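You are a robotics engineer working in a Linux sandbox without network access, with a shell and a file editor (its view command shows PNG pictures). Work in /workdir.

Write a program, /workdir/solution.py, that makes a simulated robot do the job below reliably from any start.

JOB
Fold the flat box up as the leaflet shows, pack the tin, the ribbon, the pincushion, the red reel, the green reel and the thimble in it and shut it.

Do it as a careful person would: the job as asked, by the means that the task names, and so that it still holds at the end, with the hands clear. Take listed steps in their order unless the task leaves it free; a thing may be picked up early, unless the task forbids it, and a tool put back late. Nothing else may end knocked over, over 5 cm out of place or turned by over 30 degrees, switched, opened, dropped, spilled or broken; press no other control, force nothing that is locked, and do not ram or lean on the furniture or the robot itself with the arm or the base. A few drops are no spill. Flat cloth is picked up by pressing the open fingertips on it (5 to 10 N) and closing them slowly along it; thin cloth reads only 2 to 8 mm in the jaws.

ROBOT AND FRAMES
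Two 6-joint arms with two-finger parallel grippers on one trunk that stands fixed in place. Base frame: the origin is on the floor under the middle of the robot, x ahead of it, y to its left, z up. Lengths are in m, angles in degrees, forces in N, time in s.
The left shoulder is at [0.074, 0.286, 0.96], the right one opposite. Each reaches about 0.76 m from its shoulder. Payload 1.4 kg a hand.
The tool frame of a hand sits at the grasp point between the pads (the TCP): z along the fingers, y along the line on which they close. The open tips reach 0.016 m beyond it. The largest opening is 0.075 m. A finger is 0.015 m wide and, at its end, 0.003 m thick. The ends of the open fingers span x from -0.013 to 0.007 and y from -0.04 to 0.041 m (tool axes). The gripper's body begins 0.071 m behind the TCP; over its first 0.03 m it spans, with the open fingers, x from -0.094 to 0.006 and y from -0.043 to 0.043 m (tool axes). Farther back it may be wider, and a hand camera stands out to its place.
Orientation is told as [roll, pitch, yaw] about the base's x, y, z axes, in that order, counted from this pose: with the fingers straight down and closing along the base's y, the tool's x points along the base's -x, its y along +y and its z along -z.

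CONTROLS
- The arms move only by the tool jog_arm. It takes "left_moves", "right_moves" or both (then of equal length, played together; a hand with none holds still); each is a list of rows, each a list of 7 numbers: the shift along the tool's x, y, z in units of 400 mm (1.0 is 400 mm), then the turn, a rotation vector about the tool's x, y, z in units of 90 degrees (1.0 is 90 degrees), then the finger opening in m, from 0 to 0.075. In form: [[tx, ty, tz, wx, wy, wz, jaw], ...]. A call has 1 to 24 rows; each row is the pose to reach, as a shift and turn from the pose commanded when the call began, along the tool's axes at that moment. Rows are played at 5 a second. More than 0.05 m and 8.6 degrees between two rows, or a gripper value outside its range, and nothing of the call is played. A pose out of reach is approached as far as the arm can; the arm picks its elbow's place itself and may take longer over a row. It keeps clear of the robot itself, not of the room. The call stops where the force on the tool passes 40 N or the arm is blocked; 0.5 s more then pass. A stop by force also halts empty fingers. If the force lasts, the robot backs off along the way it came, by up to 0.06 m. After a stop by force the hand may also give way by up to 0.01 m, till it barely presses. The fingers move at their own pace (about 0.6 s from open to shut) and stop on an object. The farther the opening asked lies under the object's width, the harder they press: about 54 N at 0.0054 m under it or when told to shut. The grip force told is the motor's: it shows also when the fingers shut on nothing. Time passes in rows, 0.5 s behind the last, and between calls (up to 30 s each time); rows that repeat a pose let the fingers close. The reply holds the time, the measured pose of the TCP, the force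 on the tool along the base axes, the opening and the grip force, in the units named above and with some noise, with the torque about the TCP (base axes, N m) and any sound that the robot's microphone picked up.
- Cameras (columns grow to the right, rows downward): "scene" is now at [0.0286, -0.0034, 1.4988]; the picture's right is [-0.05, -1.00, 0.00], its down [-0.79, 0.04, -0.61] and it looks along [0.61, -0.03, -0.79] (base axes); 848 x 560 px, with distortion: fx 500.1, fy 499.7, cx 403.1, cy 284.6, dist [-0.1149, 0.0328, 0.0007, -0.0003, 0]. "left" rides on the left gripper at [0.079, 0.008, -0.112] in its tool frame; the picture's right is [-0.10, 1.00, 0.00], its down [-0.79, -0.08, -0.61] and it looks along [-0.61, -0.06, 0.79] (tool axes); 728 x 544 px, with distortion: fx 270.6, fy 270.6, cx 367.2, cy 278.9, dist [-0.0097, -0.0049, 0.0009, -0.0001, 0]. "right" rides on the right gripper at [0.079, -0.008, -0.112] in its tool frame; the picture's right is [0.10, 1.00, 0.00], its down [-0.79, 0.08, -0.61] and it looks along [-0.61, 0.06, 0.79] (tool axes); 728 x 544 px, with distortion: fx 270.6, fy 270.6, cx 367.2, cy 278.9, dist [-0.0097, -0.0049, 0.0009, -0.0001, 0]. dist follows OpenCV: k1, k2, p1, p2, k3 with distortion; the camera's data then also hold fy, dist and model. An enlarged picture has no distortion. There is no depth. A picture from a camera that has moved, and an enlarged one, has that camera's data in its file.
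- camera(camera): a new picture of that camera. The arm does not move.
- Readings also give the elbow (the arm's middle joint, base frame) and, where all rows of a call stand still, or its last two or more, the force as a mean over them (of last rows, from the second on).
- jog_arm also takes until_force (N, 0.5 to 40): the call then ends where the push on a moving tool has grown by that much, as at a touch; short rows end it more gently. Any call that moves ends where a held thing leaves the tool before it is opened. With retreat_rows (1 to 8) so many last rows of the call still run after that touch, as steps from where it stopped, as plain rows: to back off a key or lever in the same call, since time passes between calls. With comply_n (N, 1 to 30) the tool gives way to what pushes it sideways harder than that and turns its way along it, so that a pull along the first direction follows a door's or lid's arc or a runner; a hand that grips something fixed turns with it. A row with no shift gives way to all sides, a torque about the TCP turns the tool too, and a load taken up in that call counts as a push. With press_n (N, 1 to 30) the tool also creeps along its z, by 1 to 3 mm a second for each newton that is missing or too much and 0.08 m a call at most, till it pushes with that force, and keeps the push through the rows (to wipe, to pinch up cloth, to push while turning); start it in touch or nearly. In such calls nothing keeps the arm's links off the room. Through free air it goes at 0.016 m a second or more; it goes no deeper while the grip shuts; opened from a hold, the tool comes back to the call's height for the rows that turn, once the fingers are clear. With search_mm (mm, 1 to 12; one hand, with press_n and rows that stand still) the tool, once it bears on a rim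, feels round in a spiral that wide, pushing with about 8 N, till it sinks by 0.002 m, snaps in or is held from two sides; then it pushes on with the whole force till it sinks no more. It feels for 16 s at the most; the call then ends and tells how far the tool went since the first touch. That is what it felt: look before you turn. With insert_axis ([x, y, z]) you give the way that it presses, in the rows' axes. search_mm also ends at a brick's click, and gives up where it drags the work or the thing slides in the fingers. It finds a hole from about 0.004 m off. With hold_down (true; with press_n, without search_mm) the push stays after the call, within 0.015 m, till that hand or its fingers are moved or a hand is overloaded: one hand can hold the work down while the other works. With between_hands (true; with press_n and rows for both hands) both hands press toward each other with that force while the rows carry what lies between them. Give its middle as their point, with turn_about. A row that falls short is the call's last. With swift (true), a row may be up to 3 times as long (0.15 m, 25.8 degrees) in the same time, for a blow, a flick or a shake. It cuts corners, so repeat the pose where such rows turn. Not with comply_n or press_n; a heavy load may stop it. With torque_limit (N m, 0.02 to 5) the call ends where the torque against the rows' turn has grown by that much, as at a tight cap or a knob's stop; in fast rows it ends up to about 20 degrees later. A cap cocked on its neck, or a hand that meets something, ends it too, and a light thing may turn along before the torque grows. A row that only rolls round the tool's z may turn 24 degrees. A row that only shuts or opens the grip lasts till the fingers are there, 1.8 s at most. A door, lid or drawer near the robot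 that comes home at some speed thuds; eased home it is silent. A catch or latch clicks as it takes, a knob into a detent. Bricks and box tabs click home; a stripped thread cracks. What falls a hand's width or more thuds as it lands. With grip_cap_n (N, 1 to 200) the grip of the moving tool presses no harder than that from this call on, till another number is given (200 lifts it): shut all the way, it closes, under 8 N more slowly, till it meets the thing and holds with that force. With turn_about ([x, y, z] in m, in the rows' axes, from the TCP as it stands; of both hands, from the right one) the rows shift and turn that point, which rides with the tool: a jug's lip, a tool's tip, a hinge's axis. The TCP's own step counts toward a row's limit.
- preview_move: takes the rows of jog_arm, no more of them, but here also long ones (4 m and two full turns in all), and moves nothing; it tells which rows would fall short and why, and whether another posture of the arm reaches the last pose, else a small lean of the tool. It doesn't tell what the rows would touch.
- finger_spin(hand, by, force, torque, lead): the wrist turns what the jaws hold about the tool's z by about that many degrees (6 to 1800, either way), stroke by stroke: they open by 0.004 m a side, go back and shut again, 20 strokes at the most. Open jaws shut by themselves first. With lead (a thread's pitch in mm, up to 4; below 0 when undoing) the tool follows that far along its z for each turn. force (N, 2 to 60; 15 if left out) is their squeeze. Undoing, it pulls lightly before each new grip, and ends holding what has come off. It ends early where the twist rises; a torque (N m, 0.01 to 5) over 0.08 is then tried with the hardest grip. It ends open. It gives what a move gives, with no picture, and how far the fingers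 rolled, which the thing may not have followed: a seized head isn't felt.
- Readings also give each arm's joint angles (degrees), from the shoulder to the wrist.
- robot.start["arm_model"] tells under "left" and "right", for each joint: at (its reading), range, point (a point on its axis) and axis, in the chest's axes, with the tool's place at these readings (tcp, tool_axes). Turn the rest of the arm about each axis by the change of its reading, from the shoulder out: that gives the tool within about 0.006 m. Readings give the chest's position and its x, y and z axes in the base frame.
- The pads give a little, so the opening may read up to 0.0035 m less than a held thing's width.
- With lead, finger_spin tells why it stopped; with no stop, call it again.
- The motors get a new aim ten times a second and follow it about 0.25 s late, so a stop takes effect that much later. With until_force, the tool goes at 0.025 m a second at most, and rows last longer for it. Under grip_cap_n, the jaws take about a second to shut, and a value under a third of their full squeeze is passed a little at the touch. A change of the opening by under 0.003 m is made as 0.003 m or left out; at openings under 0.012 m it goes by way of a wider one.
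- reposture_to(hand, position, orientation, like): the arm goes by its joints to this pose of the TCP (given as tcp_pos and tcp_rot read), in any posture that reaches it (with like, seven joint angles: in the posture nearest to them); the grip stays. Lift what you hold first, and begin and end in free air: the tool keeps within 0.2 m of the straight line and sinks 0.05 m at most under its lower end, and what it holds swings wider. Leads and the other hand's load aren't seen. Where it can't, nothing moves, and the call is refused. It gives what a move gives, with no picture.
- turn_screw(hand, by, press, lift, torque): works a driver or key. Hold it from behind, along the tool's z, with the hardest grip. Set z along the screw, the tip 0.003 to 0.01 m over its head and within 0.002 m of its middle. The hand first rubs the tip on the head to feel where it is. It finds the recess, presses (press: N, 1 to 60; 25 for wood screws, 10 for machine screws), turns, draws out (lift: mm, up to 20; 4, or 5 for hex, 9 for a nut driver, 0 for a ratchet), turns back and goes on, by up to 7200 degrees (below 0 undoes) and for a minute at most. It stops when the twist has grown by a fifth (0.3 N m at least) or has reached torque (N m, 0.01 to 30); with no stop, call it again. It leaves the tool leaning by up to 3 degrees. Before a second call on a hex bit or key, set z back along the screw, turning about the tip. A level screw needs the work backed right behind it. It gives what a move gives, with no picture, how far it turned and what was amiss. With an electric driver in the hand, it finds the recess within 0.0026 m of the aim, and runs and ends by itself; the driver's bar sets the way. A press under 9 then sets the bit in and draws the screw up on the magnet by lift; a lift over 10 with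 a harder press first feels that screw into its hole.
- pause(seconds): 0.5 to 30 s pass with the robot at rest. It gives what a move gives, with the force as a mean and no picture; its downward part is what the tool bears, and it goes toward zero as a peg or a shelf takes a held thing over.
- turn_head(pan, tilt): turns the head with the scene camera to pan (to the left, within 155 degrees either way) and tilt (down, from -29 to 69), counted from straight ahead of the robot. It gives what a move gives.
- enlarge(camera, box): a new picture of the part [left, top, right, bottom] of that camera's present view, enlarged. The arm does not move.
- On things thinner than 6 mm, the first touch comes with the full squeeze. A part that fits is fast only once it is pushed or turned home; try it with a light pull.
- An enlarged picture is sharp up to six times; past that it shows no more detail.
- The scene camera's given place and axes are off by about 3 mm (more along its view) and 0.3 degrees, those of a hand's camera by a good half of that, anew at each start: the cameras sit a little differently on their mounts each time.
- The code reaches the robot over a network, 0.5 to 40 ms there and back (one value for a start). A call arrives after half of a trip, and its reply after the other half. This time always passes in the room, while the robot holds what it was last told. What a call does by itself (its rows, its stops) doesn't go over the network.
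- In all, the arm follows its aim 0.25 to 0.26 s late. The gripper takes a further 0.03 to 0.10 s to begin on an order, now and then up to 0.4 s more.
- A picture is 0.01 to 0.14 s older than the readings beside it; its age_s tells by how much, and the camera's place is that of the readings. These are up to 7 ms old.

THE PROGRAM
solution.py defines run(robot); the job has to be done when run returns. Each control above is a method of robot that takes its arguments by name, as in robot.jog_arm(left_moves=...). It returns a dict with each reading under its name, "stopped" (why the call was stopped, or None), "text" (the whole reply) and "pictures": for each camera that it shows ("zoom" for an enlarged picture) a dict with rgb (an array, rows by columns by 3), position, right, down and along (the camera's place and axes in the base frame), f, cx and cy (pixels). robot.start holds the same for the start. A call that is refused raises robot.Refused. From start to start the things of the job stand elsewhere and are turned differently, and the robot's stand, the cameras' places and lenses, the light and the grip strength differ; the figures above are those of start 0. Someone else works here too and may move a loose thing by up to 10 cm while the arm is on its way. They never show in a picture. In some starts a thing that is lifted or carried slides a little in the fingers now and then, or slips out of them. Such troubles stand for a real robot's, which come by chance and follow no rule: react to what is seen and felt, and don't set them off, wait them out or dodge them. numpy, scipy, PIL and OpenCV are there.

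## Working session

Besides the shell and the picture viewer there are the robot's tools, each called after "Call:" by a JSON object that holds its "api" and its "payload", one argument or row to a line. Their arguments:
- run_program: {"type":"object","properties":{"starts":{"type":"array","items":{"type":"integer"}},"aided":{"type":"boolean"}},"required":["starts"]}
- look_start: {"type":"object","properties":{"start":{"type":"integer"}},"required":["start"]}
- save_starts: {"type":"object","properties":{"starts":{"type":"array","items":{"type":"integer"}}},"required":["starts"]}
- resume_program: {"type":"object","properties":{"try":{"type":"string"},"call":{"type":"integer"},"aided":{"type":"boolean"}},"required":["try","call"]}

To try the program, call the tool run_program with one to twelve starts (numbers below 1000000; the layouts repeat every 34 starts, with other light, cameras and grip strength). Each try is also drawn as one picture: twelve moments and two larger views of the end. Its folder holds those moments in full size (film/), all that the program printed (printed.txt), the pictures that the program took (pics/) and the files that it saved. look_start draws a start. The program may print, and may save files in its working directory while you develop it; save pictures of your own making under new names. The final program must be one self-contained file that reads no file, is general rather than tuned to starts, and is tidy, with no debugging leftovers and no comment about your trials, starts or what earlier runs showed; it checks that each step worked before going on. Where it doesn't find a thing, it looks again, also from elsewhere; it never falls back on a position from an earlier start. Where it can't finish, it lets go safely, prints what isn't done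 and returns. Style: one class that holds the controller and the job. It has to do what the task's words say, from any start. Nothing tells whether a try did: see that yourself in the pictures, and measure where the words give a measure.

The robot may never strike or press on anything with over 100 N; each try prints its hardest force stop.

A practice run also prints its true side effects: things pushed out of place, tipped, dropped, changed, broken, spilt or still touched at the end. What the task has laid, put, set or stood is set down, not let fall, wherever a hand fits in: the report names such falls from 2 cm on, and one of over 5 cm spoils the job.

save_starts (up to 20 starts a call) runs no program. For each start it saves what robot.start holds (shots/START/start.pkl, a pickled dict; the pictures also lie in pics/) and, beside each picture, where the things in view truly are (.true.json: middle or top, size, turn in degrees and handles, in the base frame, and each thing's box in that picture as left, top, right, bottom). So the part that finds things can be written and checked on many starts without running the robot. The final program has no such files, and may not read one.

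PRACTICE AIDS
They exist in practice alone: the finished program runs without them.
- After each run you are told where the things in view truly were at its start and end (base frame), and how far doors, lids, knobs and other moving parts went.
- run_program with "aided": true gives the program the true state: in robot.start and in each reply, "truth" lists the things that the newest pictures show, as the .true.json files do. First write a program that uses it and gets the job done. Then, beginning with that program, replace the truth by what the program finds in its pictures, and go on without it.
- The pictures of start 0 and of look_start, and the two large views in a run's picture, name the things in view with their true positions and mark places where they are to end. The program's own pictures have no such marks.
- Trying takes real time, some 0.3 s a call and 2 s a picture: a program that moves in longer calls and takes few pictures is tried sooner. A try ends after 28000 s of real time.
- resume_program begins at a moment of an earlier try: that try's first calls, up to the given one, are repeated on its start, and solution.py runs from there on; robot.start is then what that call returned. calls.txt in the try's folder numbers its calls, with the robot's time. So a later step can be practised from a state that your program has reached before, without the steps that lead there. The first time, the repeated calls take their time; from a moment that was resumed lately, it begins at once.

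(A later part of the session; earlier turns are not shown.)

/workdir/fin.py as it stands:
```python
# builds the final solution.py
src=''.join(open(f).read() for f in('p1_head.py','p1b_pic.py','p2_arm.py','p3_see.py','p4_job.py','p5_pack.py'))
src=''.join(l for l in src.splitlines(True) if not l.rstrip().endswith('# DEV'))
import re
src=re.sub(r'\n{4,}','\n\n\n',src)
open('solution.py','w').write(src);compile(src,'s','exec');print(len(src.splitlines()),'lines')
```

```bash
cd /workdir && wc -l p1_head.py p1b_pic.py p2_arm.py p3_see.py p4_job.py p5_pack.py dev.py mk.py fin.py dry.py && cat p1_head.py p2_arm.py
```

```text
  200 p1_head.py
  142 p1b_pic.py
  276 p2_arm.py
  245 p3_see.py
  476 p4_job.py
  217 p5_pack.py
   93 dev.py
    8 mk.py
    6 fin.py
   96 dry.py
 1759 total
"""Folds a flat mailer box, packs six sewing things in it and shuts it. Lengths are in mm."""
from types import SimpleNamespace

import cv2
import numpy as np
from scipy.linalg import block_diag
from scipy.spatial import ConvexHull
from scipy.spatial.transform import Rotation

LEFT, RIGHT, SCENE = 'left', 'right', 'scene'
HANDS = (LEFT, RIGHT)
X, Y, Z = np.eye(3)
ZERO = np.zeros(3)


class Failed(Exception):
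    """A step did not have the effect that it should have."""


class Slipped(Failed):
    """What the fingers held has left them."""


def unit(v):
    return np.asarray(v, float) / np.linalg.norm(v)


def sin(degrees):
    return np.sin(np.radians(degrees))


def cos(degrees):
    return np.cos(np.radians(degrees))


def rotation(vector):
    return cv2.Rodrigues(np.asarray(vector, float))[0]


def rotation_vector(matrix):
    return Rotation.from_matrix(matrix).as_rotvec()


def pose(position=ZERO, axes=np.eye(3)):
    result = np.eye(4)
    result[:3, :3], result[:3, 3] = axes, position
    return result


def shift(x=0, y=0, z=0):
    return pose((x, y, z))


def turn(axis, degrees, point=ZERO):
    """The turn about the line through point."""
    axes = rotation(unit(axis) * np.radians(degrees))
    return pose(point - axes @ point, axes)


def apply(frame, points):
    return np.asarray(points, float) @ frame[:3, :3].T + frame[:3, 3]


def inverse(frame):
    return pose(-frame[:3, 3] @ frame[:3, :3], frame[:3, :3].T)


def blend(a, b, share):
    return pose(a[:3, 3] + share * (b[:3, 3] - a[:3, 3]),
                a[:3, :3] @ rotation(share * rotation_vector(a[:3, :3].T @ b[:3, :3])))


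def stages(a, b, length, degrees):
    """How many steps of that length and turn lead from one pose to the other."""
    angle = np.degrees(np.linalg.norm(rotation_vector(a[:3, :3].T @ b[:3, :3])))
    return max(1, int(np.ceil(max(np.linalg.norm(b[:3, 3] - a[:3, 3]) / length, angle / degrees))))


def tool(tip, along, camera):
    """The pose with the fingertips at tip, the fingers pointing along and the camera on the given side."""
    z = unit(along)
    x = unit(camera - z * (z @ camera))
    return pose(tip, np.c_[x, np.cross(z, x), z])


def leaning(toward, degrees):
    """Straight down, tipped so that the fingers point that many degrees toward a level direction."""
    return unit(toward) * sin(degrees) - Z * cos(degrees)


def level(heading):
    return X * cos(heading) + Y * sin(heading)


def slanted(tip, heading, lean, roll=0):
    """The pose whose fingers point toward a heading by lean, with the camera behind them and then rolled."""
    return tool(tip, leaning(level(heading), lean), -level(heading)) @ turn(Z, roll)


def key(target, jaw=None, force=ZERO, moment=ZERO, rows=1):
    """A point of a path: fingertip pose, opening, and the force and moment that the hand exerts there."""
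    return target, jaw, np.r_[force, moment].astype(float), rows


def bulge(axes, direction, height=0):
    """How far the shut fingers stand out from the middle of their tips in a direction, up to a height above it."""
    corners = np.array([(x, y, 0) for x in (7.5, -7.5) for y in (2.5, -2.5)]) @ axes.T
    edges = np.array([(x, y, -1) for x in (0, -0.95) for y in (0.29, -0.29)]) @ axes.T
    lengths = np.clip((height - corners[:, 2]) / np.maximum(edges[:, 2], 0.1), 0, 70) if height else np.zeros(4)
    return max((corners @ direction).max(), ((corners + edges * lengths[:, None]) @ direction).max())


def ramp(x, *pairs):
    """The value at x of the broken line through x0, y0, x1, y1 and so on."""
    return np.interp(x, pairs[::2], pairs[1::2])


def swung(out, angle):
    """The direction along a panel that stands at the angle, and the direction in which it folds on."""
    return out * cos(angle) + Z * sin(angle), Z * cos(angle) - out * sin(angle)


# The arms.
MOVING = [0, 1, 3, 4, 5, 6]                                # the joints of a reading that exist
STIFFNESS = np.array([80e3, 80e3, 80e3, 10e3, 10e3, 10e3])   # N mm per radian
FRICTION = np.radians([0.22, 1.35, 1.0, 0.8, 0.75, 0.85])    # how far a joint trails its command
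MOST_STRAIN = np.radians(16.5)                             # a joint that trails more counts as blocked
TIP = shift(-3, 0, 12.5)                                   # between the fingertips, in the tool frame
DOWN = np.diag([-1.0, 1, -1])                              # the tool's axes at roll, pitch and yaw 0
OPEN = 75
MOUNT = 160, 885                                           # x and z of the front edge of the plate under the arms
PARK = {LEFT: tool((300, 520, 900), leaning((1, 1, 0), 15), -X - Y),
        RIGHT: tool((300, -400, 900), leaning((1, 0, 0), 15), -X)}
WATCH = {LEFT: slanted((-35, 255, 190), -75, 27), RIGHT: slanted((0, -200, 170), 90, 27)}   # from the box's middle
GAUGE = {LEFT: [slanted((400, 430, 900), -90, 10), slanted((400, 170, 920), 0, 0),        # for finding the arms' offsets
                slanted((440, 110, 860), 90, 0), slanted((400, 370, 860), -90, 47, -90)],
         RIGHT: [slanted((400, -50, 920), 90, 15), slanted((370, 40, 900), 0, 15),
                 slanted((420, 120, 860), 92, 45, 50), slanted((370, 120, 860), 88, 40, -70)]}
LOOKOUTS = [slanted((330, -170, 940), 10, 10), slanted((480, -120, 940), 20, 30), slanted((400, 60, 980), 60, 20)]
# Ways to take a thing: the fingers' lean forward and sideways, and how far they stay short of its middle.
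SLANTS = [(22, 0, 0), (30, 0, 0), (40, 0, 0), (50, 0, 0), (50, 0, 7), (50, 0, 14), (55, 0, 7), (55, 0, 15), (5, 13, 0)]
LIFTS = [(-8, 4.5), (12, 3), (-22, 6), (22, 4.5), (2, 7.5)]   # places along an edge, and leans, for taking it up

# The blank: where its creases lie, and how wide the panels are.
SIDE, WALL, EAR, CARD = 86.5, 53.5, 63.3, 3
FRONT, BACK, LID, FLAP, WING = -66.5, 66.5, 119.6, 243.1, 82


def mirrored(half):
    return half + [(-x, y) for x, y in half[::-1]]


def blank():
    """Each panel: its parent, a point of its crease, the way outward from that, and its outline when flat."""
    panels = {
        'base': (None, ZERO, X, mirrored([(SIDE, FRONT), (SIDE, BACK)])),
        'front': ('base', FRONT * Y, -Y, mirrored([(SIDE, FRONT), (88, -71.5), (88, -119.5)])),
        'top': ('front', -119.5 * Y, -Y, mirrored([(84, -119.5), (84, -126.3)])),
        'inner': ('top', -126.3 * Y, -Y, mirrored([(83.5, -126.3), (81.2, -177), (66, -177), (62.8, -180),
                                                   (32.8, -180), (28.5, -177)])),
        'back': ('base', BACK * Y, Y, mirrored([(87, BACK), (87, LID)])),
        'lid': ('back', LID * Y, Y, mirrored([(83, LID), (83, FLAP)])),
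        'flap': ('lid', FLAP * Y, Y, mirrored([(77.3, FLAP), (65.5, 287.7)]))}
    for sign, name in ((1, 'far'), (-1, 'near')):
        def outline(points, along=1):
            return [(sign * x, along * y) for x, y in points]
        panels[name + ' side'] = ('base', sign * SIDE * X, sign * X,
                                  outline([(SIDE, -63.5), (140, -63.5), (140, 63.5), (SIDE, 63.5)]))
        panels[name + ' wing'] = ('lid', sign * WING * X, sign * X, outline([
            (WING, 126.3), (92, 128.3), (100, 133.5), (109, 143.5), (118.5, 158), (127.6, 176), (127.6, 218.7), (WING, 237.5)]))
        for along, end in ((1, ' back ear'), (-1, ' front ear')):
            panels[name + end] = (name + ' side', along * EAR * Y, along * Y,
                                  outline([(90, EAR), (138.2, EAR), (138.2, 103), (128, 123), (90, 123)], along))
    return panels


PANELS = blank()


def folded(angles):
    """How each panel is moved from where it lies flat, with the creases at these angles."""
    frames = {}
    for name, (parent, point, out, _) in PANELS.items():
        fold = turn(np.cross(out, Z), angles.get(name, 0), point + Z * CARD / 2)
        frames[name] = frames[parent] @ fold if parent else fold
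    return frames


def one_finger(tip, out, lean, jaw, force, tilt=0, rows=1, camera=Y):
    """The key at which the outer of the open fingers exerts a force with its tip. The fingers point inward
    by lean and away from the camera's side by tilt."""
    hand = turn(np.cross(Z, out), lean) @ turn(np.cross(camera, Z), -tilt) @ tool(ZERO, -Z, camera)
    middle = tip - hand[:3, 1] * np.sign(hand[:3, 1] @ out) * jaw / 2
    return key(shift(*middle) @ hand, jaw, force, np.cross(tip - middle, force), rows)


def nudge(y, z, lean, force=ZERO, rows=1, x=0):
    """The key at which shut fingers that point toward the front by lean push on the card."""
    return key(shift(x, y, z) @ turn(X, -lean) @ tool(ZERO, -Z, -X), 0, force, rows=rows)



class BoxPacker:
    """Controller, vision and job. Paths are given in the frame self.box: its origin is on the table
    under the middle of the box's base, x runs along the front wall and y toward the lid."""

    def __init__(self, robot):
        self.robot = robot
        self.state = dict(robot.start)
        self.belief, self.spread = np.zeros(len(DOUBT)), np.diag(DOUBT ** 2)
        self.belief[PLACE] = 420, 160, TABLE, 0
        self.adopt(self.belief)
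        self.chain, self.tints, self.sounds = {}, {}, []
        self.places, self.packed, self.crossed, self.held, self.latched = {}, {}, set(), None, False
        self.goal, self.sent, self.jaw = {}, {}, {}
        self.load, self.bias, self.lead, self.strain = {}, {}, {}, {}
        chest = pose(np.multiply(self.state['chest position'], 1000), np.transpose(self.state['chest axes']))
        for hand in HANDS:
            model = robot.start['arm_model'][hand]
            axes = np.array(model['axis'])[MOVING] @ chest[:3, :3].T
            end = Rotation.from_matrix(np.transpose(model['tool_axes'])).as_matrix()
            self.chain[hand] = dict(
                zero=np.radians(model['at'])[MOVING], limits=np.radians(model['range'])[MOVING].T,
                points=apply(chest, np.array(model['point'])[MOVING] * 1000),
                axes=axes / np.linalg.norm(axes, axis=1)[:, None],
                tip=chest @ pose(np.multiply(model['tcp'], 1000), end) @ TIP)
            self.jaw[hand] = self.width(hand)

    # ---------------------------------------------------------------- readings and kinematics

    def call(self, name, **arguments):
        try:
            reply = getattr(self.robot, name)(**arguments)
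        except self.robot.Refused as refusal:
            return {'stopped': f'{name} was refused: {refusal}', 'text': ''}
        self.state.update(reply)
        self.sounds.append(str(reply.get('heard')))
        return reply

    def width(self, hand):
        return self.state[hand + '_grip_width'] * 1000

    def forward(self, hand, joints):
        """The fingertip pose and its Jacobian at these joint angles."""
        chain, frame, points, axes = self.chain[hand], np.eye(4), [], []
        for point, axis, angle in zip(chain['points'], chain['axes'], joints - chain['zero']):
            points.append(apply(frame, point))
            axes.append(frame[:3, :3] @ axis)
            step = rotation(axis * angle)
            frame = frame @ pose(point - step @ point, step)
        frame = frame @ chain['tip']
        return frame, np.vstack([np.cross(axes, frame[:3, 3] - points).T, np.transpose(axes)])

    def solve(self, hand, target, joints, offset=None, firm=200):
        """The readings nearest to joints that put the fingertips at target (base frame), within
        the joints' ranges, and the miss that remains; firm is the mm that a radian counts for."""
        offset = self.offset[hand] if offset is None else offset
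        low, high = self.chain[hand]['limits'] + np.radians([[2, 2, 10, 1, 5, 2], [-2, -2, -5, -1, -5, -2]])
        weights = np.array([1, 1, 1, firm, firm, firm])
        joints = np.clip(joints, low, high)
        for _ in range(40):
            frame, jacobian = self.forward(hand, joints + offset)
            miss = weights * np.r_[target[:3, 3] - frame[:3, 3], rotation_vector(target[:3, :3] @ frame[:3, :3].T)]
            jacobian = jacobian * weights[:, None]
            for _ in range(2):
                step = np.linalg.solve(jacobian.T @ jacobian + 10 * np.eye(6), jacobian.T @ miss)
                jacobian[:, ((joints <= low) & (step < 0)) | ((joints >= high) & (step > 0))] = 0
            if np.abs(step).max() < 2e-5:
                break
            joints = np.clip(joints + step * min(1, 0.4 / np.abs(step).max()), low, high)
        return joints, np.abs(miss).max()

    def posture(self, hand, target, firm=200):
        """As solve, from a plain elbow-up posture whose roll suits the target."""
        chain = self.chain[hand]
        away = target[:3, 3] - 200 * target[:3, 2] - chain['points'][0]
        heading = np.arctan2(away[1], away[0])
        joints = np.r_[heading * np.sign(chain['axes'][0][2]), np.radians([35, 85, 50, 90, 0])]
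        camera = self.forward(hand, joints)[0][:3, :3].T @ target[:3, 0]
        joints[5] = -np.arctan2(camera[1], camera[0]) * np.sign(-chain['axes'][5] @ chain['tip'][:3, 2])
        return self.solve(hand, target, joints, firm=firm)

    def reaches(self, hand, *targets):
        return all(self.posture(hand, self.box @ target)[1] < 0.5 for target in targets)

    def joints(self, hand):
        """The joint readings, sharpened by the finer reading of the tool's pose."""
        axes = Rotation.from_euler('xyz', self.state[hand + '_tcp_rot'], degrees=True).as_matrix() @ DOWN
        read = pose(np.multiply(self.state[hand + '_tcp_pos'], 1000), axes) @ TIP
        joints = np.radians(self.state[hand + '_joint angles'])[MOVING]
        frame, jacobian = self.forward(hand, joints)
        miss = np.r_[read[:3, 3] - frame[:3, 3], rotation_vector(axes @ frame[:3, :3].T)]
        weights = np.array([1, 1, 1, 200, 200, 200])
        jacobian = jacobian * weights[:, None]
        return joints + np.linalg.solve(jacobian.T @ jacobian + 1e3 * np.eye(6), jacobian.T @ (miss * weights))

    def where(self, hand):
        """The measured fingertip pose."""
        return inverse(self.box) @ self.forward(hand, self.joints(hand) + self.offset[hand])[0]

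    def aim(self, hand):
        """The fingertip pose last asked for."""
        return inverse(self.box) @ self.forward(hand, self.goal[hand] + self.offset[hand])[0]

    def compliance(self, hand, direction):
        """How far the fingertips give for each newton along a direction."""
        levers = self.forward(hand, self.goal[hand])[1][:3].T @ self.box[:3, :3] @ direction
        return levers @ (levers / STIFFNESS)

    # ---------------------------------------------------------------- motion

    def restate(self, hand):
        """States the last command anew as an absolute pose, as rows only count from the one before."""
        angles = Rotation.from_matrix(self.sent[hand][:3, :3] @ DOWN).as_euler('xyz', degrees=True)
        self.call('reposture_to', hand=hand, position=(self.sent[hand][:3, 3] / 1000).tolist(),
                  orientation=angles.tolist(), like=self.state[hand + '_joint angles'])

    def relax(self, hand):
        """Makes the command equal to where the arm stands."""
        self.goal[hand] = np.radians(self.state[hand + '_joint angles'])[MOVING]
        self.sent[hand] = self.forward(hand, self.goal[hand])[0] @ inverse(TIP)
        for store in (self.load, self.bias, self.lead, self.strain):
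            store[hand] = np.zeros(6)
        self.restate(hand)

    def commands(self, hand, joints, load):
        """The tool pose to send so that the soft joints come to rest at joints while exerting load."""
        strain = self.forward(hand, joints)[1].T @ load / STIFFNESS + self.bias[hand]
        strain *= min(1, MOST_STRAIN / max(np.abs(strain).max(), 1e-9))
        change = 10 * (joints - self.goal[hand]) + strain - self.strain[hand]
        self.lead[hand] = np.clip(self.lead[hand] + np.clip(change, -0.025, 0.025), -FRICTION, FRICTION)
        self.goal[hand], self.strain[hand], self.load[hand] = joints, strain, load
        low, high = self.chain[hand]['limits'] + np.radians([[0.5, 0.5, 4, 0.3, 1, 0.5], [-0.5, -0.5, -1, -0.3, -1, -0.5]])
        return self.forward(hand, np.clip(joints + strain + self.lead[hand], low, high))[0] @ inverse(TIP)

    def play(self, plans, **options):
        """Plays, for one hand or both, rows of (joints, opening, load in the base frame)."""
        rows = {hand: [] for hand in plans}
        last = {hand: self.sent[hand] for hand in plans}
        for i in range(max(map(len, plans.values()))):
            now = {hand: plan[min(i, len(plan) - 1)] for hand, plan in plans.items()}
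            targets = {hand: self.commands(hand, joints, load) for hand, (joints, _, load) in now.items()}
            count = max(stages(last[hand], targets[hand], 48, 8.3) for hand in plans)
            for hand in plans:
                self.jaw[hand] = float(np.clip(now[hand][1], 0, OPEN))
                rows[hand] += [(blend(last[hand], targets[hand], (k + 1) / count), self.jaw[hand]) for k in range(count)]
            last = targets
        for first in range(0, len(rows[hand]), 24):
            moves = {}
            for hand in plans:
                part = rows[hand][first:first + 24]
                steps = [inverse(self.sent[hand]) @ target for target, _ in part]
                moves[hand + '_moves'] = [
                    np.r_[step[:3, 3] / 400, rotation_vector(step[:3, :3]) / (np.pi / 2), jaw / 1000].tolist()
                    for step, (_, jaw) in zip(steps, part)]
                self.sent[hand] = part[-1][0]
            preview = self.call('preview_move', **moves)['text']
            stopped = preview if 'fall short' in preview else self.call('jog_arm', **moves, **options)['stopped']
            if stopped:
                for hand in plans:
                    self.relax(hand)
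                raise (Slipped if 'left the tool' in stopped else Failed)(f'the arm was stopped: {stopped}')

    def plan(self, hand, keys, pace=16):
        """Rows along straight lines through the keys."""
        joints, jaw, load = self.goal[hand], self.jaw[hand], self.load[hand]
        start, rows = self.box @ self.aim(hand), []
        for target, next_jaw, next_load, least in keys:
            target = self.box @ target
            next_jaw = jaw if next_jaw is None else next_jaw
            next_load = (next_load.reshape(2, 3) @ self.box[:3, :3].T).ravel()
            count = max(least, stages(start, target, pace, pace / 4))
            for share in np.linspace(0, 1, count + 1)[1:]:
                joints, miss = self.solve(hand, blend(start, target, share), joints)
                if miss > 8:
                    raise Failed(f'the {hand} hand cannot reach {target[:3, 3].round()}')
                rows.append((joints, jaw + share * (next_jaw - jaw), load + share * (next_load - load)))
            start, jaw, load = target, next_jaw, next_load
        return rows

    def move(self, hand, *keys, pace=16, rest=1, **options):
        rows = self.plan(hand, keys, pace)
        self.play({hand: rows + rows[-1:] * rest}, **options)

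    def together(self, left, right, rest=2):
        """Moves both hands through their keys, which lie so close that each takes the rows it asks for."""
        plans = {hand: self.plan(hand, keys, 48) for hand, keys in zip(HANDS, (left, right))}
        self.play({hand: rows + rows[-1:] * rest for hand, rows in plans.items()})

    def correct(self, hand, gain=0.8):
        """Adds what the arm lags behind its aim to the commands that follow."""
        most = np.radians([3, 4, 4, 12, 12, 8])
        self.bias[hand] = np.clip(self.bias[hand] + gain * (self.goal[hand] - self.joints(hand)), -most, most)

    def settle(self, hand, tolerance=1.5):
        """Brings the fingertips, in free air, to their aim."""
        for gain in (0.9, 0.6, 0.6):
            if np.linalg.norm((self.where(hand) - self.aim(hand))[:3, 3]) < tolerance:
                return
            self.correct(hand, gain)
            self.play({hand: [(self.goal[hand], self.jaw[hand], self.load[hand])] * 3})

    def track(self, hand, keys, stride=3, **options):
        """Moves through the keys against a load that is only roughly known."""
        for first in range(0, len(keys), stride):
            self.move(hand, *keys[first:first + stride], **options)
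            self.correct(hand)

    def grip(self, hand, jaw, cap=200):
        """Sets the opening with the hand at rest and tells the width that results."""
        self.play({hand: [(self.goal[hand], jaw, self.load[hand])] * 3}, grip_cap_n=cap)
        return self.width(hand)

    def unload(self, hand):
        """Eases off all force."""
        bias, load = self.bias[hand], self.load[hand]
        if bias.any() or load.any():
            jacobian = self.forward(hand, self.goal[hand])[1]
            self.load[hand] = load + np.linalg.lstsq(jacobian.T, bias * STIFFNESS, rcond=1e-5)[0]
            self.bias[hand] = np.zeros(6)
            self.move(hand, key(self.aim(hand), rows=3), rest=0)

    def over(self, target, z):
        """The pose that much higher, and clear of the mounting plate."""
        return inverse(self.box) @ off_mount(self.box @ shift(z=z) @ target)

    def rise(self, hand, z):
        self.move(hand, *[key(self.over(self.aim(hand), z * share)) for share in (0.3, 0.65, 1)])

    def travel(self, hand, target, jaw=None, height=110, glance=False):
        """Goes up to the height, over, and down to the target, if need be after a glance at the box."""
        if glance:
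            above = [self.over(target, z) for z in np.linspace(max(0, height - 25 - target[2, 3]), 0, 4)]
            self.travel(hand, above[0], jaw, height)
            self.glance(hand)
            return self.move(hand, *map(key, above[1:-1]), key(target), pace=26, rest=2)
        self.unload(hand)
        start, target = self.box @ self.aim(hand), self.box @ target
        final, miss = self.posture(hand, target)
        if miss > 8:
            raise Failed(f'the {hand} hand cannot reach {target[:3, 3].round()}')
        ceiling = max(self.box[2, 3] + height, min(start[2, 3], target[2, 3]))
        columns = []
        for frame, joints in ((start, self.goal[hand]), (target, final)):
            rise = max(0, ceiling - frame[2, 3])
            columns.append([joints])
            for z in np.linspace(0, rise, int(np.ceil(rise / 25)) + 1)[1:]:
                columns[-1].append(self.solve(hand, off_mount(shift(z=z) @ frame), columns[-1][-1], firm=30)[0])
        first, last = columns[0][-1], columns[1][-1]
        ends = [self.forward(hand, joints + self.offset[hand])[0] for joints in (first, last)]
        count = max(stages(*ends, 36, 360), int(np.degrees(np.abs(last - first).max()) / 6) + 1)
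        over = []
        for share in np.linspace(0, 1, count + 1)[1:-1]:
            joints = first + share * (last - first)
            frame = self.forward(hand, joints + self.offset[hand])[0]
            frame[2, 3] = ends[0][2, 3] + share * (ends[1][2, 3] - ends[0][2, 3])
            over.append(self.solve(hand, off_mount(frame), joints, firm=30)[0])
        jaw = self.jaw[hand] if jaw is None else jaw
        rows = [(joints, self.jaw[hand], np.zeros(6)) for joints in columns[0]]
        rows += [(joints, jaw, np.zeros(6)) for joints in over + columns[1][:0:-1]]
        if len(columns[1]) > 1:
            self.play({hand: rows + rows[-1:]})
            self.verify(hand)
            rows = []
        self.play({hand: rows + [(final, jaw, np.zeros(6))] * 3})

    def verify(self, hand):
        """Makes sure that a hand in free air is about where it was sent."""
        for _ in range(2):
            if np.linalg.norm((self.where(hand) - self.aim(hand))[:3, 3]) < 16:
                return
            self.restate(hand)
        raise Failed(f'the {hand} hand fell short')

    def park(self, hand, height=110):
        self.travel(hand, inverse(self.box) @ PARK[hand], height=height)
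```

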